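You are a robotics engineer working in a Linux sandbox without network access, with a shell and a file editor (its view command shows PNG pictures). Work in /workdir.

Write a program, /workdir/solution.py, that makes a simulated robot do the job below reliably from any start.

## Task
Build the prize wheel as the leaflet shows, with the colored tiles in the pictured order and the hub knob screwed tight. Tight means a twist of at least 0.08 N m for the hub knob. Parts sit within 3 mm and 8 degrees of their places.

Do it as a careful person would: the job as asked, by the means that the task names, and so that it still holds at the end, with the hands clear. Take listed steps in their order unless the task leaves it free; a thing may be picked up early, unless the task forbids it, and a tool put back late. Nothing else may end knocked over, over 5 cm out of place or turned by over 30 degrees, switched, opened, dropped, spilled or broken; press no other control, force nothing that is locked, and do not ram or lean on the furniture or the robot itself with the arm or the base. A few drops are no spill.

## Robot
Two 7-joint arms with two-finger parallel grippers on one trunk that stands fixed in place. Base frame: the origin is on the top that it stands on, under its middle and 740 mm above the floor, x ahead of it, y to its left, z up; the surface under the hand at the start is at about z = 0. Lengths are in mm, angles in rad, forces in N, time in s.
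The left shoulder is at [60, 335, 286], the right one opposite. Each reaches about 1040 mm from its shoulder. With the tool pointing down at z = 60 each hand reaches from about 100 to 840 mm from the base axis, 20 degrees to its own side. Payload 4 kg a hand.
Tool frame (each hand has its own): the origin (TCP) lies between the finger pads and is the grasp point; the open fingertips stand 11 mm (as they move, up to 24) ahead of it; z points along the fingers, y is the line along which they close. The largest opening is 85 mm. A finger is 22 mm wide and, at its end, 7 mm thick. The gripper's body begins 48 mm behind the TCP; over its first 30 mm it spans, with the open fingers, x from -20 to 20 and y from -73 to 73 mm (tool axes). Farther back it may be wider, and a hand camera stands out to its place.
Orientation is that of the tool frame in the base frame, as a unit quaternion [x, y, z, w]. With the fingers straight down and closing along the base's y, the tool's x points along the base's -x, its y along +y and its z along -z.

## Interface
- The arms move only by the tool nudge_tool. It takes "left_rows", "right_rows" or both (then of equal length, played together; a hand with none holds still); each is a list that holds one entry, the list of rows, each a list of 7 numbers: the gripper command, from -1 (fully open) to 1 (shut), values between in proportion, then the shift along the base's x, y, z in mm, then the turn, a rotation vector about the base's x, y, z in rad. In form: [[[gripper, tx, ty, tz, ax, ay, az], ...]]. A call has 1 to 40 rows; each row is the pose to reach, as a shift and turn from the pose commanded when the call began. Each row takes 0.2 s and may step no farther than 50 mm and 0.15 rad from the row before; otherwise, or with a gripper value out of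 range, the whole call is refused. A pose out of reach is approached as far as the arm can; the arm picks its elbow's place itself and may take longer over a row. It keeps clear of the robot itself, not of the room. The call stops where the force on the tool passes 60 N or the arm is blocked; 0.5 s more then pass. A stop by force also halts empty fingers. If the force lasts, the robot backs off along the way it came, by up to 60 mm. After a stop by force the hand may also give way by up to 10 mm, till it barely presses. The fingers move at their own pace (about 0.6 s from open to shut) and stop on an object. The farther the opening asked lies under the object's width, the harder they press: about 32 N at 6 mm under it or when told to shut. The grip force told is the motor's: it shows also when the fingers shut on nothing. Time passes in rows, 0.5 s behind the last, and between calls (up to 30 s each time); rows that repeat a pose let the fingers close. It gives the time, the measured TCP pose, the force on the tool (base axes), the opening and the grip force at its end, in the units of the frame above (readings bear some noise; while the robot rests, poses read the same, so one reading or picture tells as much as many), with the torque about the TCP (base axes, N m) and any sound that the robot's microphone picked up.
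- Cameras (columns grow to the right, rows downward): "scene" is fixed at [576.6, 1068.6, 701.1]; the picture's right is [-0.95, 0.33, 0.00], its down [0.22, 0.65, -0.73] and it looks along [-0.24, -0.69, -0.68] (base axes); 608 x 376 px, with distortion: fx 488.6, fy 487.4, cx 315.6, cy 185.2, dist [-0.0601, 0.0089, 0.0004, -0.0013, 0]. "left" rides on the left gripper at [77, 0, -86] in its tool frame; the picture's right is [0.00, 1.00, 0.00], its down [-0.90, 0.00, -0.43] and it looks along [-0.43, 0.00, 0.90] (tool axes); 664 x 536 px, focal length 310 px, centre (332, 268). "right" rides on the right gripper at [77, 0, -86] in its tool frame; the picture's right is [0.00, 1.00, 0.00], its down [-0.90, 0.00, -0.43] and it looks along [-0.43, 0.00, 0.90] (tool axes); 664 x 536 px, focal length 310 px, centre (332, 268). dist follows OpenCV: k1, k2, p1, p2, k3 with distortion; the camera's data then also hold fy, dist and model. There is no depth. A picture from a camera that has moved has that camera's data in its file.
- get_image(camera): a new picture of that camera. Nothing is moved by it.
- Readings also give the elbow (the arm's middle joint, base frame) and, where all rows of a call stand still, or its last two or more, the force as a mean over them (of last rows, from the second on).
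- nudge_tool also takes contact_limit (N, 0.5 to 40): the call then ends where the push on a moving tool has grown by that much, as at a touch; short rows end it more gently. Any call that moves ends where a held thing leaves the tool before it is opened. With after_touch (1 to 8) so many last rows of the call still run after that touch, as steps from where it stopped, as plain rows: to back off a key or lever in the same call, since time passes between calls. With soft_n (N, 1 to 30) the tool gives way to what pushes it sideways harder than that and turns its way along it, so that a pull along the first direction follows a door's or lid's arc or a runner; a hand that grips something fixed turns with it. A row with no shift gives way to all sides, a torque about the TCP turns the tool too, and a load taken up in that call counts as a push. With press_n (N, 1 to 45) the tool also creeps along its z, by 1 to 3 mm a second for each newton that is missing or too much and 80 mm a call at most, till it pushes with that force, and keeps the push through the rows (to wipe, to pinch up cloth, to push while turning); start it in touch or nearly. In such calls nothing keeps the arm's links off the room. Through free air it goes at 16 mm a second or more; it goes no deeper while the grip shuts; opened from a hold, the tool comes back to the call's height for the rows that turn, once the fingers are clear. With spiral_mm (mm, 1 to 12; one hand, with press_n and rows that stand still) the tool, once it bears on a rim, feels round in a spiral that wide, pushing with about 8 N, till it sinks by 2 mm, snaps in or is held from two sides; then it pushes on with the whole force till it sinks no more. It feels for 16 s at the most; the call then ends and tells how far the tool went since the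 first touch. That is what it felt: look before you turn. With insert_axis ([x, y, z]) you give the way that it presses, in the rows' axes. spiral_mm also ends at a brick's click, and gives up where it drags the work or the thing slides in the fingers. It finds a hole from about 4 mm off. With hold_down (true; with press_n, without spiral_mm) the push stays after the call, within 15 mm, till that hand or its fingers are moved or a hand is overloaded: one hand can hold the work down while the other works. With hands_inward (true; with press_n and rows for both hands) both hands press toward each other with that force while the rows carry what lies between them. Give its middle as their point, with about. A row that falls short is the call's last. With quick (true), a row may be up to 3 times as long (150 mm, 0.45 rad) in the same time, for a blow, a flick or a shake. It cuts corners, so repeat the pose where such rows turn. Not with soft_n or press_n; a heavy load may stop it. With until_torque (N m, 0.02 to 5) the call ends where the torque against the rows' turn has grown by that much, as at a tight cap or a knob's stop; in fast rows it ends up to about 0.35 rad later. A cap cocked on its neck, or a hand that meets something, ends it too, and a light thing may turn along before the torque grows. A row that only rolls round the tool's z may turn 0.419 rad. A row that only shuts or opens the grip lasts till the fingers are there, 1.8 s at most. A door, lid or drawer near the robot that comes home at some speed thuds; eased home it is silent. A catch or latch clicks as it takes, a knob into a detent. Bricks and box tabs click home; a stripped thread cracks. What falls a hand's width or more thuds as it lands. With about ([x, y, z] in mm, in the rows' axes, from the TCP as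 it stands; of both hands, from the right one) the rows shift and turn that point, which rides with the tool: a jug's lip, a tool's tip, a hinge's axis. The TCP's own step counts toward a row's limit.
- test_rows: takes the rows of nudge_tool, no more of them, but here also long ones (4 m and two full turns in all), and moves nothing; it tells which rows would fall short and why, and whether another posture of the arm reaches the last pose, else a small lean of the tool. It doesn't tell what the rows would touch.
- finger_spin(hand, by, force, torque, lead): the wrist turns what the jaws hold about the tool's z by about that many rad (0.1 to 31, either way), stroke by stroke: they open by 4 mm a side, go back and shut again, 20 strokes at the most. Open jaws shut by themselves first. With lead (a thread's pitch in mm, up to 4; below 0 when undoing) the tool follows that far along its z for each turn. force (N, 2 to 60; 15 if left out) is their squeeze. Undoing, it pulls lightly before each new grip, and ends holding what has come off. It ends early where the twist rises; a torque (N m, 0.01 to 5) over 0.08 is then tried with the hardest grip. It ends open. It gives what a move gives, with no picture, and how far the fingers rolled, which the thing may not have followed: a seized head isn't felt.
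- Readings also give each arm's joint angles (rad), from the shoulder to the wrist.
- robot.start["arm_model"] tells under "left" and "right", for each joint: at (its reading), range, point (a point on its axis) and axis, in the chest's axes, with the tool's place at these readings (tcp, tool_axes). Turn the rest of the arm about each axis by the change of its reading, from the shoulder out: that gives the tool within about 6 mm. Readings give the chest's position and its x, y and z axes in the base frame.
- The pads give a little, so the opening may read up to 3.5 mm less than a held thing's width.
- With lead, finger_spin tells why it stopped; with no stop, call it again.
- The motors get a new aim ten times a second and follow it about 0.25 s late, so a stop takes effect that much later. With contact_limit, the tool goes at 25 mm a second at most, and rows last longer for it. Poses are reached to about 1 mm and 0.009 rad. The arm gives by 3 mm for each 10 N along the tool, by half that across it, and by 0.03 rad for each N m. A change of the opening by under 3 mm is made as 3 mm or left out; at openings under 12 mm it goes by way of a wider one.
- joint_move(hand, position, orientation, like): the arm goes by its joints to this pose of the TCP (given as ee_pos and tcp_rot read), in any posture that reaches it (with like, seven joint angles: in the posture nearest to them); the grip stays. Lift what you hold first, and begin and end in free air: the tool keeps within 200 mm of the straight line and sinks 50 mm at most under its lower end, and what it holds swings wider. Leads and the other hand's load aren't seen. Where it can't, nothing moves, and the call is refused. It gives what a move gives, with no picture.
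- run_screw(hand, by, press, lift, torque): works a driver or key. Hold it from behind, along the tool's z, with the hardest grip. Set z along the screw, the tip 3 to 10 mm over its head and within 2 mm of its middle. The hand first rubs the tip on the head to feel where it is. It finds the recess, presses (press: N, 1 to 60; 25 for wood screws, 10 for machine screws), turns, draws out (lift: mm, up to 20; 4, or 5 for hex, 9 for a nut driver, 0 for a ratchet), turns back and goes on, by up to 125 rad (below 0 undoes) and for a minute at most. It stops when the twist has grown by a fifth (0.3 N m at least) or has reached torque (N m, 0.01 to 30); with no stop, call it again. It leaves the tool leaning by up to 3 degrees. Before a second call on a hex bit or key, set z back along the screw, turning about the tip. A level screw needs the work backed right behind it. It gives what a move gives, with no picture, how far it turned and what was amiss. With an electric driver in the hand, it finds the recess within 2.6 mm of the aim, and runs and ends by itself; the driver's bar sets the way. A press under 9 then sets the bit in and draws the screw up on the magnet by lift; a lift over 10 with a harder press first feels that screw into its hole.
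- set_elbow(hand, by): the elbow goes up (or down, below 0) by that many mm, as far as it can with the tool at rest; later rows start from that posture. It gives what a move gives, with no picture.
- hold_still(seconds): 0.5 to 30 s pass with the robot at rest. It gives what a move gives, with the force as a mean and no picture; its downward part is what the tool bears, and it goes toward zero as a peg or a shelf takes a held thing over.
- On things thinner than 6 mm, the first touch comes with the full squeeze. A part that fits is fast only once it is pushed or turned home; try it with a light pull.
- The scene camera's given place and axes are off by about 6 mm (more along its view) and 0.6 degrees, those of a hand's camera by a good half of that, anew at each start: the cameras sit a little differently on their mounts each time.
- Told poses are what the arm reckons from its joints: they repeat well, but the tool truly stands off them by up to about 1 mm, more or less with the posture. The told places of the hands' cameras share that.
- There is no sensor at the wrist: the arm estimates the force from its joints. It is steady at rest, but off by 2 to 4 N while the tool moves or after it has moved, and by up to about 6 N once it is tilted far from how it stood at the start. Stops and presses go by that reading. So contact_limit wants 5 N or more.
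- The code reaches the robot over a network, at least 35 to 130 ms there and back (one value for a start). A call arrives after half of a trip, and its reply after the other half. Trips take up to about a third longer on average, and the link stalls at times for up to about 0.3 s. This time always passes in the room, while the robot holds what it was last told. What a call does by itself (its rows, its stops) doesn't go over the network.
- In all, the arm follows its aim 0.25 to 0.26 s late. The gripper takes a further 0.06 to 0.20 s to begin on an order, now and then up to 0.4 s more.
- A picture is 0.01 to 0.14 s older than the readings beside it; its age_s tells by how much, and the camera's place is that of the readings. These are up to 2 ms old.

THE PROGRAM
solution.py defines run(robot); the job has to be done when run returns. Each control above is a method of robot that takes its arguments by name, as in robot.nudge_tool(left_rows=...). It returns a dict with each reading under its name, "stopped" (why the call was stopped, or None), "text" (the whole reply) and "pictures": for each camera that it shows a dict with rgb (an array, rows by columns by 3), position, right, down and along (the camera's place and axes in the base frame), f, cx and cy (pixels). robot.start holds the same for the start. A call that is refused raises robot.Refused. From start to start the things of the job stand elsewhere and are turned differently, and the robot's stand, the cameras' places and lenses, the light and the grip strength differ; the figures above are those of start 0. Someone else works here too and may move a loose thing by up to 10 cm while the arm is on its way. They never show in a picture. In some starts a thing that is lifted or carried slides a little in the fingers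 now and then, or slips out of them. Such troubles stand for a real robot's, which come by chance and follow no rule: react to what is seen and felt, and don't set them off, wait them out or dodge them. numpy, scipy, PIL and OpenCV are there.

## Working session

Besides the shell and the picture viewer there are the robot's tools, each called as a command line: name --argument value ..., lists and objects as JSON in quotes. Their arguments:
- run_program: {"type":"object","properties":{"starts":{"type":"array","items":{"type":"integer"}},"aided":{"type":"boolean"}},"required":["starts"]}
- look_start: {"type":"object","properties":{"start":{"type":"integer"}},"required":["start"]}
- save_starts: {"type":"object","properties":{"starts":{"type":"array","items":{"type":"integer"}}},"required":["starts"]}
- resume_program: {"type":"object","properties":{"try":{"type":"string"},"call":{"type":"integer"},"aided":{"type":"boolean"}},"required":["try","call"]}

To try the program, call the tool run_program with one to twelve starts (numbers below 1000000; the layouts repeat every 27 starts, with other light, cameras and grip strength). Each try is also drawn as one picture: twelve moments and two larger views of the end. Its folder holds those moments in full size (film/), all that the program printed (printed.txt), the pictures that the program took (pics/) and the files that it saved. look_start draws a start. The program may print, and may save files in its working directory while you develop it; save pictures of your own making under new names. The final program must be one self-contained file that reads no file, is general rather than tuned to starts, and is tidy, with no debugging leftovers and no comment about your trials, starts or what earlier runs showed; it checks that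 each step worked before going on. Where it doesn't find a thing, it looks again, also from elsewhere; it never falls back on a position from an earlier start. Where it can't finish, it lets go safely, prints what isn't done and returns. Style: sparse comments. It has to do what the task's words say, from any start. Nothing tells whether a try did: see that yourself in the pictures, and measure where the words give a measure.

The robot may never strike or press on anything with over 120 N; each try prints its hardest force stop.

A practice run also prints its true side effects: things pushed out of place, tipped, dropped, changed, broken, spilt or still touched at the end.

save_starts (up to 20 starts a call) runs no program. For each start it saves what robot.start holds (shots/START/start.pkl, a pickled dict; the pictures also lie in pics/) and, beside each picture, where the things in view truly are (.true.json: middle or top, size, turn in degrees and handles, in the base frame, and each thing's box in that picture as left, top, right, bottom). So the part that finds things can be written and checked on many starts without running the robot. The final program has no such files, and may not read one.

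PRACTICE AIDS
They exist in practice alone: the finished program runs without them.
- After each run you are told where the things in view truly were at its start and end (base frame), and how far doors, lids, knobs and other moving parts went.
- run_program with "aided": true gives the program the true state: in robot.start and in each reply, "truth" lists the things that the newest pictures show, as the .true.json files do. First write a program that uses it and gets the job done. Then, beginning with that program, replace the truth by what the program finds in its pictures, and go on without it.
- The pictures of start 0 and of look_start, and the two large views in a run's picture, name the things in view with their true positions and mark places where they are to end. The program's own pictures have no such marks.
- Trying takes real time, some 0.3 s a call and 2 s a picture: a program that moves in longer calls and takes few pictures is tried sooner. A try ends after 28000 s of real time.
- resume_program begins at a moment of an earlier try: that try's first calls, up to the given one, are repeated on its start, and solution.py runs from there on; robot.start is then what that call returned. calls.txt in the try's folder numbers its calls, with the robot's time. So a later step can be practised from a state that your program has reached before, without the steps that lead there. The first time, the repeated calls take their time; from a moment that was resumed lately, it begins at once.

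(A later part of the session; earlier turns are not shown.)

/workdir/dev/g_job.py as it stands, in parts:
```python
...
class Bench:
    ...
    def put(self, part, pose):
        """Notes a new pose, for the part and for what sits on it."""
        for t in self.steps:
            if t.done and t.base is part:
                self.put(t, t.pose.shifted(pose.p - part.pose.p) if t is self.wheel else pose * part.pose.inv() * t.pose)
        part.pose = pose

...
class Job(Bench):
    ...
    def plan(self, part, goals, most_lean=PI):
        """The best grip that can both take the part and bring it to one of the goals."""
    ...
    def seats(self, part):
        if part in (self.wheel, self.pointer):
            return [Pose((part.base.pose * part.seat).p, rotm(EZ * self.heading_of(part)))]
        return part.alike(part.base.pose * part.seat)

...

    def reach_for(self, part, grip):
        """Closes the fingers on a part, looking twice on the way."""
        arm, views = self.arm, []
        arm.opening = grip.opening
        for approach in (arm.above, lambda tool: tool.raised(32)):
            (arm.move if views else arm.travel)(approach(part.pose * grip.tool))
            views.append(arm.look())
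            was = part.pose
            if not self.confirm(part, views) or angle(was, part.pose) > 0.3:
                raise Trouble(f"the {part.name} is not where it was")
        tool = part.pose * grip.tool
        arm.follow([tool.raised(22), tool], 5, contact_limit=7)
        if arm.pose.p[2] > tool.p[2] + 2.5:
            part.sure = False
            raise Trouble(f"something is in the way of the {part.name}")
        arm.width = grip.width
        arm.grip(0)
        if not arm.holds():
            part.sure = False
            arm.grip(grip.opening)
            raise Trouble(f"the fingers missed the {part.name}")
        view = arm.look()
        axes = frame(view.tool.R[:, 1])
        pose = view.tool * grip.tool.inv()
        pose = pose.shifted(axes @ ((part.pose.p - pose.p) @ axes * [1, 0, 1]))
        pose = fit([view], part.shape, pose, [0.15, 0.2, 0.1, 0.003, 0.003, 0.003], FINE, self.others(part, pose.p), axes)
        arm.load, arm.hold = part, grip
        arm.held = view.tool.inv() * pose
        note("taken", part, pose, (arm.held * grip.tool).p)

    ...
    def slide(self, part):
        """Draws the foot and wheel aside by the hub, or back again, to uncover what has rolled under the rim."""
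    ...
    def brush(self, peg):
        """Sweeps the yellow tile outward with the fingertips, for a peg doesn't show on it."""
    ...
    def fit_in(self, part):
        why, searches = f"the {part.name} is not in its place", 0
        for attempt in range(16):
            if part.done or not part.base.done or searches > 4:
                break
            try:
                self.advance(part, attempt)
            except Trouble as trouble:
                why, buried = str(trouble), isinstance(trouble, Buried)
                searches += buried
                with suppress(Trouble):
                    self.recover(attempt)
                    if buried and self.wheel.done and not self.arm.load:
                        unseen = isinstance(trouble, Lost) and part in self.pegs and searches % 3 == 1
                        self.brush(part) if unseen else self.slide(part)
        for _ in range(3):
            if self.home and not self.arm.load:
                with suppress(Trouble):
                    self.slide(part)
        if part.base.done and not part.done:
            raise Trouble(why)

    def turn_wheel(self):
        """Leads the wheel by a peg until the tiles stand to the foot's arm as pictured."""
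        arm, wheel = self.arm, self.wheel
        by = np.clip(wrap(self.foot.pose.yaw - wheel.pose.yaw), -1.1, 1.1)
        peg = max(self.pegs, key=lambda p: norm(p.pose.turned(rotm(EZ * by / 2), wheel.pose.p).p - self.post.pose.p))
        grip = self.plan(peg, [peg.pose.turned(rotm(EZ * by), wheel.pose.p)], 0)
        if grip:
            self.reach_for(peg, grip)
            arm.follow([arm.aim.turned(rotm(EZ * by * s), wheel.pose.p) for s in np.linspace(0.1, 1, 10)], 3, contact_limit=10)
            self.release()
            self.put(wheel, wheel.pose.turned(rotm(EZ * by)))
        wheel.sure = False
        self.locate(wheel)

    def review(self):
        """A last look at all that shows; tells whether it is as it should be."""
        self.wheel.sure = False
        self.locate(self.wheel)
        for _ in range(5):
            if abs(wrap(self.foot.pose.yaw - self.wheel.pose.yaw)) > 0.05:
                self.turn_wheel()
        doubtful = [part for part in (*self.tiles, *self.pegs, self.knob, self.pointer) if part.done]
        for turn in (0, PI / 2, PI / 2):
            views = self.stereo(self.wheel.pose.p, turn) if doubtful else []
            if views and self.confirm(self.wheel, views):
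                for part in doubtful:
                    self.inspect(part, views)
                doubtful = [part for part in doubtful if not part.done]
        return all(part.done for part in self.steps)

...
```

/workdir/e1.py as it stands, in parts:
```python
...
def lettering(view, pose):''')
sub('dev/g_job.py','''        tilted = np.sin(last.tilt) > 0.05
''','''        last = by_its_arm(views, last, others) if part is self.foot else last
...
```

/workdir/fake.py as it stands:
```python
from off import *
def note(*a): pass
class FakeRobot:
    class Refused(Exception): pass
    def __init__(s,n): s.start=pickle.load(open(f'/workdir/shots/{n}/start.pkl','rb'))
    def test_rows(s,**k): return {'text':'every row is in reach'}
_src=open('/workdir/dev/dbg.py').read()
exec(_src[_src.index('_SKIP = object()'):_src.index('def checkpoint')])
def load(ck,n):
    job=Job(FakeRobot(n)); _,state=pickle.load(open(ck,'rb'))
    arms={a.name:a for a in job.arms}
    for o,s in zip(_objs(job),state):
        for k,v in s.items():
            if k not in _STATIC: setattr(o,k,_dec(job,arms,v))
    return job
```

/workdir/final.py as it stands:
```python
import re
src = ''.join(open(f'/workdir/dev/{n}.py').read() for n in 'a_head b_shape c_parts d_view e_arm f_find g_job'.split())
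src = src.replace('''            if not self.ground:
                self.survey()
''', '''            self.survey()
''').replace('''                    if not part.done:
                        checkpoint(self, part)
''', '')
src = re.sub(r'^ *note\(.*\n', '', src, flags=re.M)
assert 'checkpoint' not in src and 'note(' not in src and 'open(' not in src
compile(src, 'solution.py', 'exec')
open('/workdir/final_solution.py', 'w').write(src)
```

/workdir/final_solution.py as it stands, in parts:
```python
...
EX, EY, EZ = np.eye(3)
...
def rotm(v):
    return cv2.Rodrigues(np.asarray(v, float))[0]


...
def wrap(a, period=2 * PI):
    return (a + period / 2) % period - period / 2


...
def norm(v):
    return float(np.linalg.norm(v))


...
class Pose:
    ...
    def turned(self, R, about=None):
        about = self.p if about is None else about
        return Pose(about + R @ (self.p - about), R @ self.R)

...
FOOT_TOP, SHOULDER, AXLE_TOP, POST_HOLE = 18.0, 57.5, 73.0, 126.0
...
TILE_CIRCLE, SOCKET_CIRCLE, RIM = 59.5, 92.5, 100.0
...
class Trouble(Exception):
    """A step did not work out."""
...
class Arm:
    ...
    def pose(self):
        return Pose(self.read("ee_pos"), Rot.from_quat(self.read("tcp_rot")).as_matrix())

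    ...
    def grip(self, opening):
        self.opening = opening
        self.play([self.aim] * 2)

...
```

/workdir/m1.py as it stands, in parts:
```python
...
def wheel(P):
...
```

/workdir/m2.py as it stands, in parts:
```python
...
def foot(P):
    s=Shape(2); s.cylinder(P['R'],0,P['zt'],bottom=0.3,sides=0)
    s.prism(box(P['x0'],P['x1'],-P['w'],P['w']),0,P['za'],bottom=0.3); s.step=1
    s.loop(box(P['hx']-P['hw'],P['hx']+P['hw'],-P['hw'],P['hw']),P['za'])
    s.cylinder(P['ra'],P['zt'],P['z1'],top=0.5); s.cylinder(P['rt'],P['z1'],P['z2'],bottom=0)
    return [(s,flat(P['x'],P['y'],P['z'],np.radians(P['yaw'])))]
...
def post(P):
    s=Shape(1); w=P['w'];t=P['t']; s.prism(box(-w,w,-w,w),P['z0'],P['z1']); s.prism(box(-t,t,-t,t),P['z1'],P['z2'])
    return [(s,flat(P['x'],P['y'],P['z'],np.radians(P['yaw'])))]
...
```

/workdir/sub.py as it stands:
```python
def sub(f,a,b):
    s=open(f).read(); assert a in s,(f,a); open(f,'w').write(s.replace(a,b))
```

resume_program --try "061_start190" --call 353

```text
start 190: the program ran to its end; ended at 1769 s after 714 calls; force stops 1, the hardest at 60 N; side effects: none; picture: runs/064_start190/film.png
truly, at the start (base frame, mm): prize wheel foot middle [382.0, -292.0, 36.0], turned 135.0 degrees; ball bearing middle [739.0, -373.0, 12.0], turned 141.0 degrees; wooden wheel middle [595.0, -481.0, 16.0], turned 139.0 degrees; prize tile middle [206.0, -226.0, 7.0], turned 141.0 degrees; brass peg middle [718.0, -399.0, 27.0], turned 135.0 degrees; prize tile middle [361.0, -45.0, 7.0], turned 144.0 degrees; brass peg middle [690.0, -371.0, 27.0], turned 135.0 degrees; prize tile middle [175.0, -57.0, 7.0], turned 136.0 degrees; brass peg middle [661.0, -343.0, 27.0], turned 135.0 degrees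; prize tile middle [130.0, -130.0, 7.0], turned 120.0 degrees; brass peg middle [633.0, -314.0, 27.0], turned 135.0 degrees; prize tile middle [307.0, -118.0, 7.0], turned 170.0 degrees; brass peg middle [605.0, -286.0, 27.0], turned 135.0 degrees; prize tile middle [286.0, 37.0, 7.0], turned 122.0 degrees; brass peg middle [576.0, -258.0, 27.0], turned 135.0 degrees; nylon washer middle [698.0, -320.0, 17.0], turned 135.0 degrees
truly, at the end (base frame, mm): prize wheel foot middle [382.0, -293.0, 36.0], turned 135.0 degrees; wooden wheel middle [406.0, -317.0, 41.0], turned 137.0 degrees; prize tile middle [349.0, -304.0, 37.0], turned -103.0 degrees; brass peg middle [427.0, -227.0, 49.0], turned 167.0 degrees; prize tile middle [366.0, -360.0, 37.0], turned -43.0 degrees; brass peg middle [495.0, -290.0, 49.0], turned 137.0 degrees; prize tile middle [423.0, -373.0, 37.0], turned 17.0 degrees; brass peg middle [474.0, -380.0, 49.0], turned 2.0 degrees; prize tile middle [463.0, -330.0, 37.0], turned 76.0 degrees; brass peg middle [385.0, -407.0, 49.0], turned 104.0 degrees; prize tile middle [446.0, -274.0, 37.0], turned 137.0 degrees; brass peg middle [317.0, -344.0, 49.0], turned 136.0 degrees; prize tile middle [389.0, -260.0, 37.0], turned -163.0 degrees; brass peg middle [339.0, -254.0, 49.0], turned 136.0 degrees; nylon washer middle [406.0, -317.0, 59.0], turned 145.0 degrees; pointer post middle [316.0, -228.0, 46.0], turned 135.0 degrees
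517.9 ['stops so far: 1, the hardest at 60 N', 'stopped in row 12 (right hand): the held thing left the tool; the commanded pose is now the measured one']
The prize wheel is built.
```

resume_program --try "061_start200" --call 598

```text
start 200: the program ran to its end; ended at 1171 s after 122 calls; force stops 0; side effects: none; picture: runs/065_start200/film.png
truly, at the start (base frame, mm): prize wheel foot middle [370.0, 350.0, 36.0], turned -135.0 degrees; ball bearing middle [437.0, 675.0, 15.0], turned -111.0 degrees; wooden wheel middle [588.0, 472.0, 16.0], turned -133.0 degrees; prize tile middle [355.0, 126.0, 7.0], turned -119.0 degrees; brass peg middle [470.0, 647.0, 27.0], turned -135.0 degrees; prize tile middle [128.0, 277.0, 7.0], turned -133.0 degrees; brass peg middle [442.0, 619.0, 27.0], turned -135.0 degrees; prize tile middle [143.0, 134.0, 7.0], turned -151.0 degrees; brass peg middle [414.0, 590.0, 27.0], turned -135.0 degrees; prize tile middle [229.0, 57.0, 7.0], turned -116.0 degrees; brass peg middle [385.0, 562.0, 27.0], turned -135.0 degrees; prize tile middle [237.0, 233.0, 7.0], turned -162.0 degrees; brass peg middle [357.0, 534.0, 27.0], turned -135.0 degrees; brass peg middle [329.0, 506.0, 27.0], turned -135.0 degrees; nylon washer middle [393.0, 628.0, 17.0], turned -139.0 degrees; pointer post middle [231.0, 440.0, 44.0], turned -135.0 degrees
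truly, at the end (base frame, mm): prize wheel foot middle [410.0, 268.0, 36.0], turned -140.0 degrees; wooden wheel middle [436.0, 291.0, 41.0], turned -155.0 degrees; prize tile middle [495.0, 285.0, 37.0], turned 85.0 degrees; brass peg middle [427.0, 198.0, 49.0], turned 144.0 degrees; prize tile middle [470.0, 338.0, 37.0], turned 145.0 degrees; brass peg middle [352.0, 252.0, 49.0], turned 174.0 degrees; prize tile middle [412.0, 344.0, 37.0], turned -155.0 degrees; brass peg middle [361.0, 344.0, 49.0], turned 174.0 degrees; prize tile middle [377.0, 296.0, 37.0], turned -96.0 degrees; brass peg middle [445.0, 383.0, 49.0], turned 175.0 degrees; prize tile middle [402.0, 243.0, 37.0], turned -35.0 degrees; brass peg middle [520.0, 329.0, 49.0], turned 175.0 degrees; prize tile middle [461.0, 237.0, 37.0], turned 24.0 degrees; brass peg middle [511.0, 237.0, 49.0], turned 144.0 degrees; nylon washer middle [436.0, 290.0, 59.0], turned 167.0 degrees; pointer post middle [340.0, 209.0, 46.0], turned 130.0 degrees
1028.8 []
The prize wheel is built.
```

```bash
cd /workdir; grep -v "confirm\| held \|inspect.*tile\|finger_spin\|pose is out of reach" runs/064_start190/log.txt | sed 's/{.*}//' | cut -c1-150 | sed -n 1,75p; echo ======; grep -v " held \|inspect.*tile\|finger_spin\|pose is out of reach" runs/065_start200/log.txt | sed 's/{.*}//' | cut -c1-170 | head -80
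```

```text
[520 v0] CHECKPOINT 343 peg
[528 v4] recognise peg True [ 334.37 -376.64   35.05] yaw 40.8 tilt 86.5
[528 v4] TROUBLE the peg can't be taken up
[548 v6] recognise peg False [ 334.37 -376.64   35.05] yaw 40.8 tilt 86.5
[558 v8] recognise peg False [ 334.37 -376.64   35.05] yaw 40.8 tilt 86.5
[572 v10] recognise peg False [ 334.37 -376.64   35.05] yaw 40.8 tilt 86.5
[583 v12] recognise peg False [ 334.37 -376.64   35.05] yaw 40.8 tilt 86.5
[595 v14] recognise peg False [ 334.37 -376.64   35.05] yaw 40.8 tilt 86.5
[622 v19] recognise peg False [ 334.37 -376.64   35.05] yaw 40.8 tilt 86.5
[652 v24] recognise peg False [ 334.37 -376.64   35.05] yaw 40.8 tilt 86.5
[678 v28] recognise peg False [ 334.37 -376.64   35.05] yaw 40.8 tilt 86.5
[697 v32] recognise peg False [ 334.37 -376.64   35.05] yaw 40.8 tilt 86.5
[723 v36] recognise peg False [ 334.37 -376.64   35.05] yaw 40.8 tilt 86.5
[736 v39] recognise peg False [ 334.37 -376.64   35.05] yaw 40.8 tilt 86.5
[746 v41] recognise peg False [ 334.37 -376.64   35.05] yaw 40.8 tilt 86.5
[769 v46] recognise peg False [ 334.37 -376.64   35.05] yaw 40.8 tilt 86.5
[782 v49] recognise peg True [ 694.11 -325.73   34.04] yaw -7.3 tilt 29.9
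[782 v49] plan peg 0.89 [ 0.    0.   31.29] yaw -120.0 tilt 180.0 9.60
[786 v50] TROUBLE the peg is not where it was
[792 v52] recognise peg False [ 694.11 -325.73   34.04] yaw -7.3 tilt 29.9
[801 v54] recognise peg False [ 694.11 -325.73   34.04] yaw -7.3 tilt 29.9
[810 v56] recognise peg False [ 694.11 -325.73   34.04] yaw -7.3 tilt 29.9
[831 v59] recognise peg False [ 694.11 -325.73   34.04] yaw -7.3 tilt 29.9
[831 v59] recognise peg False [ 694.11 -325.73   34.04] yaw -7.3 tilt 29.9
[842 v62] recognise peg False [ 694.11 -325.73   34.04] yaw -7.3 tilt 29.9
[842 v62] recognise peg False [ 694.11 -325.73   34.04] yaw -7.3 tilt 29.9
[853 v64] recognise peg False [ 694.11 -325.73   34.04] yaw -7.3 tilt 29.9
[872 v67] recognise peg False [ 694.11 -325.73   34.04] yaw -7.3 tilt 29.9
[872 v67] recognise peg False [ 694.11 -325.73   34.04] yaw -7.3 tilt 29.9
[894 v71] recognise peg False [ 694.11 -325.73   34.04] yaw -7.3 tilt 29.9
[918 v75] recognise peg False [ 694.11 -325.73   34.04] yaw -7.3 tilt 29.9
[962 v83] recognise peg False [ 694.11 -325.73   34.04] yaw -7.3 tilt 29.9
[972 v85] recognise peg False [ 694.11 -325.73   34.04] yaw -7.3 tilt 29.9
[985 v87] TROUBLE the peg is not to be seen
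[1031 v91] recognise peg True [ 463.07 -405.37    6.02] yaw 19.8 tilt 82.6
[1031 v91] plan peg 22.18 [ 11.13 -19.28  -9.07] yaw 120.0 tilt 95.0 5.80
[1055 v93] TROUBLE the fingers missed the peg
[1061 v95] recognise peg False [ 463.32 -405.48    6.02] yaw 21.0 tilt 82.6
[1078 v97] recognise peg True [ 460.09 -408.3    13.63] yaw -55.8 tilt 102.7
[1078 v97] plan peg 15.75 [20.56  0.   19.51] yaw 180.0 tilt 105.0 9.60
[1096 v99] TROUBLE the peg is not where it was
[1102 v101] recognise peg True [ 462.83 -404.4     4.04] yaw 115.1 tilt 86.5
[1102 v101] plan peg 21.32 [22.44  0.   17.72] yaw 180.0 tilt 120.0 9.60
[1116 v103] TROUBLE something is in the way of the peg
[1122 v105] recognise peg True [ 463.11 -404.34    4.04] yaw 112.9 tilt 86.5
[1122 v105] plan peg 21.32 [22.44  0.   17.72] yaw 180.0 tilt 120.0 9.60
[1137 v107] TROUBLE something is in the way of the peg
[1143 v109] recognise peg True [ 463.14 -404.27    3.95] yaw 112.6 tilt 86.5
[1143 v109] plan peg 21.44 [22.44  0.   17.72] yaw 180.0 tilt 120.0 9.60
[1157 v111] TROUBLE the peg is not where it was
[1163 v113] recognise peg True [ 462.99 -404.38    4.05] yaw 113.5 tilt 86.5
[1163 v113] plan peg 21.30 [22.44  0.   17.72] yaw 180.0 tilt 120.0 9.60
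[1178 v115] TROUBLE something is in the way of the peg
[1184 v117] recognise peg True [ 462.44 -404.82    1.59] yaw 116.1 tilt 76.0
[1184 v117] plan peg 17.14 [20.71  0.   23.4 ] yaw 180.0 tilt 135.0 9.60
[1202 v120] taken peg [ 463.24 -404.93    1.53] yaw 114.3 tilt 76.1 sup 0.43/57 [ 0.09 -0.13  0.09]
[1215 v122] touch peg [ 0.46  0.29 10.81] [-1.3, -3.7, 4.1]
[1215 v123] in peg True [ 0.59 -0.52 10.45] yaw -0.0 tilt 0.2
[1222 v125] touch peg [-0.05 -0.26 10.46] [0.9, -1.5, 5.0]
[1222 v126] in peg True [-0.06 -0.32 10.18] yaw 0.1 tilt 0.4
[1229 v128] touch peg [-0.23  0.14 10.39] [-0.6, -2.5, 5.5]
[1229 v129] in peg True [ 1.29  0.18 10.39] yaw -0.0 tilt 0.0
[1236 v131] touch peg [0.29 0.2  9.75] [-1.2, -2.9, 3.6]
[1236 v132] in peg True [-0.8  -0.28  9.61] yaw 0.2 tilt 0.0
[1246 v134] touch peg [-0.33  0.34  3.32] [-0.9, -2.9, 3.7]
[1247 v134] press peg 10 [-0.13  0.54  2.92] [-1.8, -2.4, 9.6]
[1249 v134] press peg 18 [ 0.17 -0.06  2.42] [-2.5, -1.9, 17.1]
[1249 v135] in peg True [ 2.65 -0.07  2.46] yaw -0.5 tilt 0.5
[1256 v137] inspect peg 0.43 0.14 [0.8  0.64 2.91] 0.15
[1261 v139] recognise peg True [ 480.03 -443.33    4.07] yaw 90.4 tilt 86.5
[1261 v139] plan peg 24.60 [-22.44   0.    17.72] yaw -0.0 tilt 120.0 9.60
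[1284 v142] taken peg [ 479.06 -443.55    4.05] yaw 91.5 tilt 86.3 sup 0.47/40 [ 0.62 -0.16  0.07]
[1300 v144] touch peg [-0.03 -0.22 -1.13] [-0.5, -4.1, 4.5]
[1302 v144] press peg 10 [ 0.57  0.08 -2.03] [-1.0, -2.8, 10.3]
[1302 v145] in peg True [-2.94  0.03 -2.08] yaw 0.3 tilt 0.1
======
[0 v0] CHECKPOINT 634 post
[0 v0] plan post 2.93 [ 0.    2.66 32.06] yaw 90.0 tilt 170.0 14
[1034 v1] confirm post [230.44 439.77  40.92] yaw -45.4 tilt 0.2 sup 0.89/177 0.88
[1035 v2] confirm post [231.54 440.73  42.96] yaw -45.0 tilt 0.0 sup 0.88/381 0.88
[1039 v3] taken post [231.31 440.82  43.01] yaw -45.3 tilt 0.3 sup 0.81/133 [ 0.33 -0.02  0.05]
[1046 v4] confirm foot [438.08 294.75  -0.01] yaw -36.5 tilt 0.0 sup 0.19/105 0.19
[1046 v4] TROUBLE the foot is not where it was
[1054 v6] confirm wheel [437.26 290.62  24.61] yaw -35.6 tilt 0.2 sup 0.68/1056 0.78
[1063 v8] confirm foot [435.85 290.56  -0.98] yaw -139.6 tilt 0.3 sup 0.97/175 0.98
[1066 v9] confirm foot [436.08 289.81  -1.01] yaw -139.8 tilt 0.1 sup 0.90/102 0.90
[1068 v10] confirm foot [436.17 289.69  -1.18] yaw -139.8 tilt 0.1 sup 0.93/95 0.91
[1073 v10] touch post [0.04 0.17 0.52] [-0.6, 0.6, 0.0]
[1074 v10] press post 10 [ 0.64 -0.13  0.22] [-1.9, 1.3, 10.8]
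[1074 v11] in post True [0.   0.4  0.41] yaw -0.0 tilt 0.2
[1081 v13] confirm foot [436.19 289.59  -1.35] yaw -140.0 tilt 0.1 sup 0.89/138 0.89
[1081 v13] inspect post 0.92 0.82 [ 0.41 -0.2   0.08] 1.16
[1081 v13] CHECKPOINT 674 pointer
[1099 v15] recognise pointer True [173.88 369.95  19.61] yaw -134.2 tilt 0.0
[1099 v15] plan pointer 11.44 [-4.55  0.   23.58] yaw 180.0 tilt 155.0 24
[1106 v16] confirm pointer [172.8  368.57  19.61] yaw -134.0 tilt 0.0 sup 0.74/241 0.72
[1107 v17] confirm pointer [174.33 369.79  21.69] yaw -134.7 tilt 0.2 sup 0.78/530 0.89
[1111 v18] taken pointer [174.02 369.65  21.89] yaw -134.8 tilt 0.3 sup 0.79/244 [-0.14  0.12 -0.04]
[1116 v19] confirm post [340.78 208.19  44.63] yaw -140.1 tilt 0.4 sup 0.91/188 0.91
[1122 v20] touch pointer [ 0.72 -0.08  1.28] [0.6, 1.1, 1.5]
[1124 v20] press pointer 10 [ 0.82 -0.08  1.18] [0.3, 2.0, 11.9]
[1126 v20] press pointer 18 [ 0.92 -0.18  1.08] [-0.1, 2.2, 17.4]
[1126 v21] in pointer True [-0.52  0.58  1.31] yaw 0.1 tilt 0.2
[1137 v26] inspect pointer 0.90 0.84 [1.28 0.88 1.54] 5.64
[1142 v28] confirm wheel [437.46 290.14  24.6 ] yaw -35.6 tilt 0.3 sup 0.82/968 0.83
[1146 v30] confirm wheel [437.33 289.97  24.89] yaw -35.6 tilt 0.4 sup 0.86/958 0.90
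[1150 v32] confirm wheel [437.22 290.05  24.46] yaw -35.6 tilt 0.3 sup 0.80/965 0.79
[1154 v34] confirm wheel [437.48 289.89  24.68] yaw -35.6 tilt 0.4 sup 0.88/956 0.90
[1158 v36] confirm wheel [437.36 290.06  24.72] yaw -35.6 tilt 0.3 sup 0.86/964 0.81
[1162 v38] confirm wheel [437.23 289.99  24.41] yaw -35.6 tilt 0.4 sup 0.86/960 0.88
[1166 v40] confirm wheel [437.26 290.    24.42] yaw -35.6 tilt 0.3 sup 0.80/950 0.81
[1166 v40] inspect peg 0.88 0.68 [-0.09 -0.47  0.13] 0.56
[1166 v40] inspect peg 0.81 0.64 [ 0.16 -0.51 -0.43] 0.17
[1166 v40] inspect peg 0.63 0.55 [ 0.08 -0.23  0.2 ] 0.16
[1166 v40] inspect peg 0.77 0.69 [-0.62 -0.11  0.28] 0.21
[1166 v40] inspect peg 0.97 0.62 [0.02 0.29 0.88] 0.05
[1166 v40] inspect peg 0.75 0.68 [-0.42 -0.53 -0.15] 0.17
[1166 v40] inspect knob 0.80 0.95 [-0.14 -0.57  0.58] 0.32
[1166 v40] inspect pointer 0.94 0.86 [0.56 0.16 0.7 ] 6.07
```

```bash
cd /workdir && cat > e2.py <<'E'
from sub import sub
g='dev/g_job.py'
sub(g,'-1.1, 1.1)','-0.5, 0.5)')
sub(g,'''        for _ in range(5):
            if abs(wrap(self.foot.pose.yaw''','''        for _ in range(8):
            if abs(wrap(self.foot.pose.yaw''')
sub(g,'''            part.sure = False
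            raise Trouble(f"something is in the way of the {part.name}")''','''            raise self.hindered(part, f"something is in the way of the {part.name}")''')
sub(g,'''            part.sure = False
            arm.grip(grip.opening)
            raise Trouble(f"the fingers missed the {part.name}")''','''            arm.grip(grip.opening)
            raise self.hindered(part, f"the fingers missed the {part.name}")''')
sub(g,'''    def reach_for(self, part, grip):''','''    def hindered(self, part, why):
        """The trouble to raise for a part that could not be gripped; on the table by the rim, it counts as buried."""
        part.sure = False
        by_the_rim = part.pose.p[2] < FOOT_TOP and norm((part.pose.p - self.wheel.pose.p)[:2]) < RIM + 25
        return (Buried if by_the_rim and self.wheel.done else Trouble)(why)

    def reach_for(self, part, grip):''')
sub(g,'''                        unseen = isinstance(trouble, Lost) and part in self.pegs and searches % 3 == 1
                        self.brush(part) if unseen else self.slide(part)
''','''                        unseen = isinstance(trouble, Lost) and part in self.pegs and searches % 3 == 1
                        (self.brush if unseen else self.slide)(part)
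''')
E
python3 e2.py && python3 final.py && diff final_061.py final_solution.py; cp final_solution.py solution.py; python3 -m pyflakes solution.py 2>&1 | head
cat > t17.py <<'E'
from fake import *
job=load('/workdir/runs/065_start200/ck674.pkl',11)
job.pointer.pose=job.seats(job.pointer)[0]; w=job.wheel
for k in range(6):
    by=np.clip(wrap(job.foot.pose.yaw-w.pose.yaw),-.5,.5)
    peg=max(job.pegs,key=lambda p: norm(p.pose.turned(rotm(EZ*by/2),w.pose.p).p-job.post.pose.p))
    g=job.plan(peg,[peg.pose.turned(rotm(EZ*by),w.pose.p)],0)
    print(round(by,2),job.pegs.index(peg),g and g.cost); job.put(w,w.pose.turned(rotm(EZ*by)))
E
python3 t17.py
```

```text
259c259
< POCKET_FLOOR, RIM_TOP, SOCKET_TOP, HUB_TOP = 5.0, 10.0, 17.0, 32.0
---
> POCKET_FLOOR, RIM_TOP, SOCKET_TOP, TILE_TOP, HUB_TOP = 5.0, 10.0, 17.0, 18.0, 32.0
610c610,614
<     """A part can't be seen or got at."""
---
>     """A part can't be got at."""
> 
> 
> class Lost(Buried):
>     """A part can't be seen."""
779c783,786
<         steps = np.linspace(0, 1, 21)
---
>         path, steps = [], np.linspace(0, 1, 21)
>         if height > CRUISE and self.kin.solve(start, 0) is None:  # far out, the arm must draw in to rise
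>             away = (start.p - self.kin.shoulder) * [1, 1, 0]
>             path, start = [self.above(self.aim)], start.shifted(-unit(away) * max(norm(away) - 500, 0))
782d788
<         path = []
930a937,951
> def by_its_arm(views, foot, others):
>     """The foot's plate fits any heading: where bare table shows in the place of its arm, turns it to the arm."""
>     probe = np.mgrid[106:143:4, -14:15:4, FOOT_TOP:FOOT_TOP + 1].reshape(3, -1).T
>     signs = [np.float32(view.coloured(["black"])) - view.coloured(["table"]) for view in views]
> 
>     def blackness(pose):
>         X = pose(probe)
>         return sum(sample(sign, view.project(X)[None])[0, view.sees(X, others)].sum() for view, sign in zip(views, signs))
> 
>     if blackness(foot) > -15:
>         return foot
>     turned = max((foot * flat(0, 0, 0, a) for a in np.radians(range(0, 360, 3))), key=blackness)
>     return turned if blackness(turned) > 15 else foot
> 
> 
1261c1282,1284
<             if apart and pose.support > 0.4 and pose(part.shape.cloud)[:, 2].min() > -4 - part.shape.extent / 10:
---
>             sunk = pose(part.shape.cloud)[:, 2].min() < -4 - part.shape.extent / 10
>             afloat = clearance(part.shape, pose, self.others(part, pose.p), 30) > 25
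>             if pose.support > 0.4 and apart and not sunk and not afloat:
1268a1292
>         last = by_its_arm(views, last, others) if part is self.foot else last
1302c1326
<         raise Buried(f"the {part.name} is not to be seen")
---
>         raise Lost(f"the {part.name} is not to be seen")
1454a1479,1484
>     def hindered(self, part, why):
>         """The trouble to raise for a part that could not be gripped; on the table by the rim, it counts as buried."""
>         part.sure = False
>         by_the_rim = part.pose.p[2] < FOOT_TOP and norm((part.pose.p - self.wheel.pose.p)[:2]) < RIM + 25
>         return (Buried if by_the_rim and self.wheel.done else Trouble)(why)
> 
1468,1469c1498
<             part.sure = False
<             raise Trouble(f"something is in the way of the {part.name}")
---
>             raise self.hindered(part, f"something is in the way of the {part.name}")
1473d1501
<             part.sure = False
1475c1503
<             raise Trouble(f"the fingers missed the {part.name}")
---
>             raise self.hindered(part, f"the fingers missed the {part.name}")
1595a1624,1643
>     def brush(self, peg):
>         """Sweeps the yellow tile outward with the fingertips, for a peg doesn't show on it."""
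>         arm, wheel = self.arm, self.wheel
>         self.locate(wheel)
>         middle = self.seat(self.tiles[TILE_ORDER.index("yellow")]).yaw
>         stroke = ((38, TILE_TOP + 2), (93, TILE_TOP + 2), (95, RIM_TOP + 3), (112, RIM_TOP + 3))
>         for way in middle + np.array([0, -0.3, 0.3]):
>             paths = [[hand_down(wheel.pose.p + polar(r, way, z + tip_reach(0)), way + side) for r, z in stroke]
>                      for side in (-PI / 2, PI / 2)]
>             paths = [path for path in paths if all(arm.kin.solve(tool) is not None for tool in path)]
>             if paths:
>                 first, *rest = min(paths, key=lambda path: abs(arm.kin.solve(path[0])[6] - arm.joints[6]))
>                 arm.opening = 0
>                 arm.travel(first.raised(22))
>                 arm.move(first, 3, contact_limit=5)
>                 if arm.pose.p[2] < first.p[2] + 2:
>                     arm.follow(rest, 5, contact_limit=10)
>                 self.release()
>         peg.pose, wheel.sure = Pose(wheel.pose.p * [1, 1, 0] + polar(RIM + 15, middle, peg.level)), False
> 
1764,1765c1812,1813
<         for attempt in range(14):
<             if part.done or not part.base.done or searches > 3:
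---
>         for attempt in range(16):
>             if part.done or not part.base.done or searches > 4:
1775c1823,1824
<                         self.slide(part)
---
>                         unseen = isinstance(trouble, Lost) and part in self.pegs and searches % 3 == 1
>                         (self.brush if unseen else self.slide)(part)
1786,1787c1835,1836
<         by = wrap(self.foot.pose.yaw - wheel.pose.yaw)
<         peg = self.pegs[3]
---
>         by = np.clip(wrap(self.foot.pose.yaw - wheel.pose.yaw), -0.5, 0.5)
>         peg = max(self.pegs, key=lambda p: norm(p.pose.turned(rotm(EZ * by / 2), wheel.pose.p).p - self.post.pose.p))
1801c1850
<         for _ in range(3):
---
>         for _ in range(8):
python3.13: No module named pyflakes
-0.5 2 0.0
-0.5 2 0.0
-0.5 2 0.0
-0.32 3 0.0
-0.0 3 0.0
0.0 3 0.0
```

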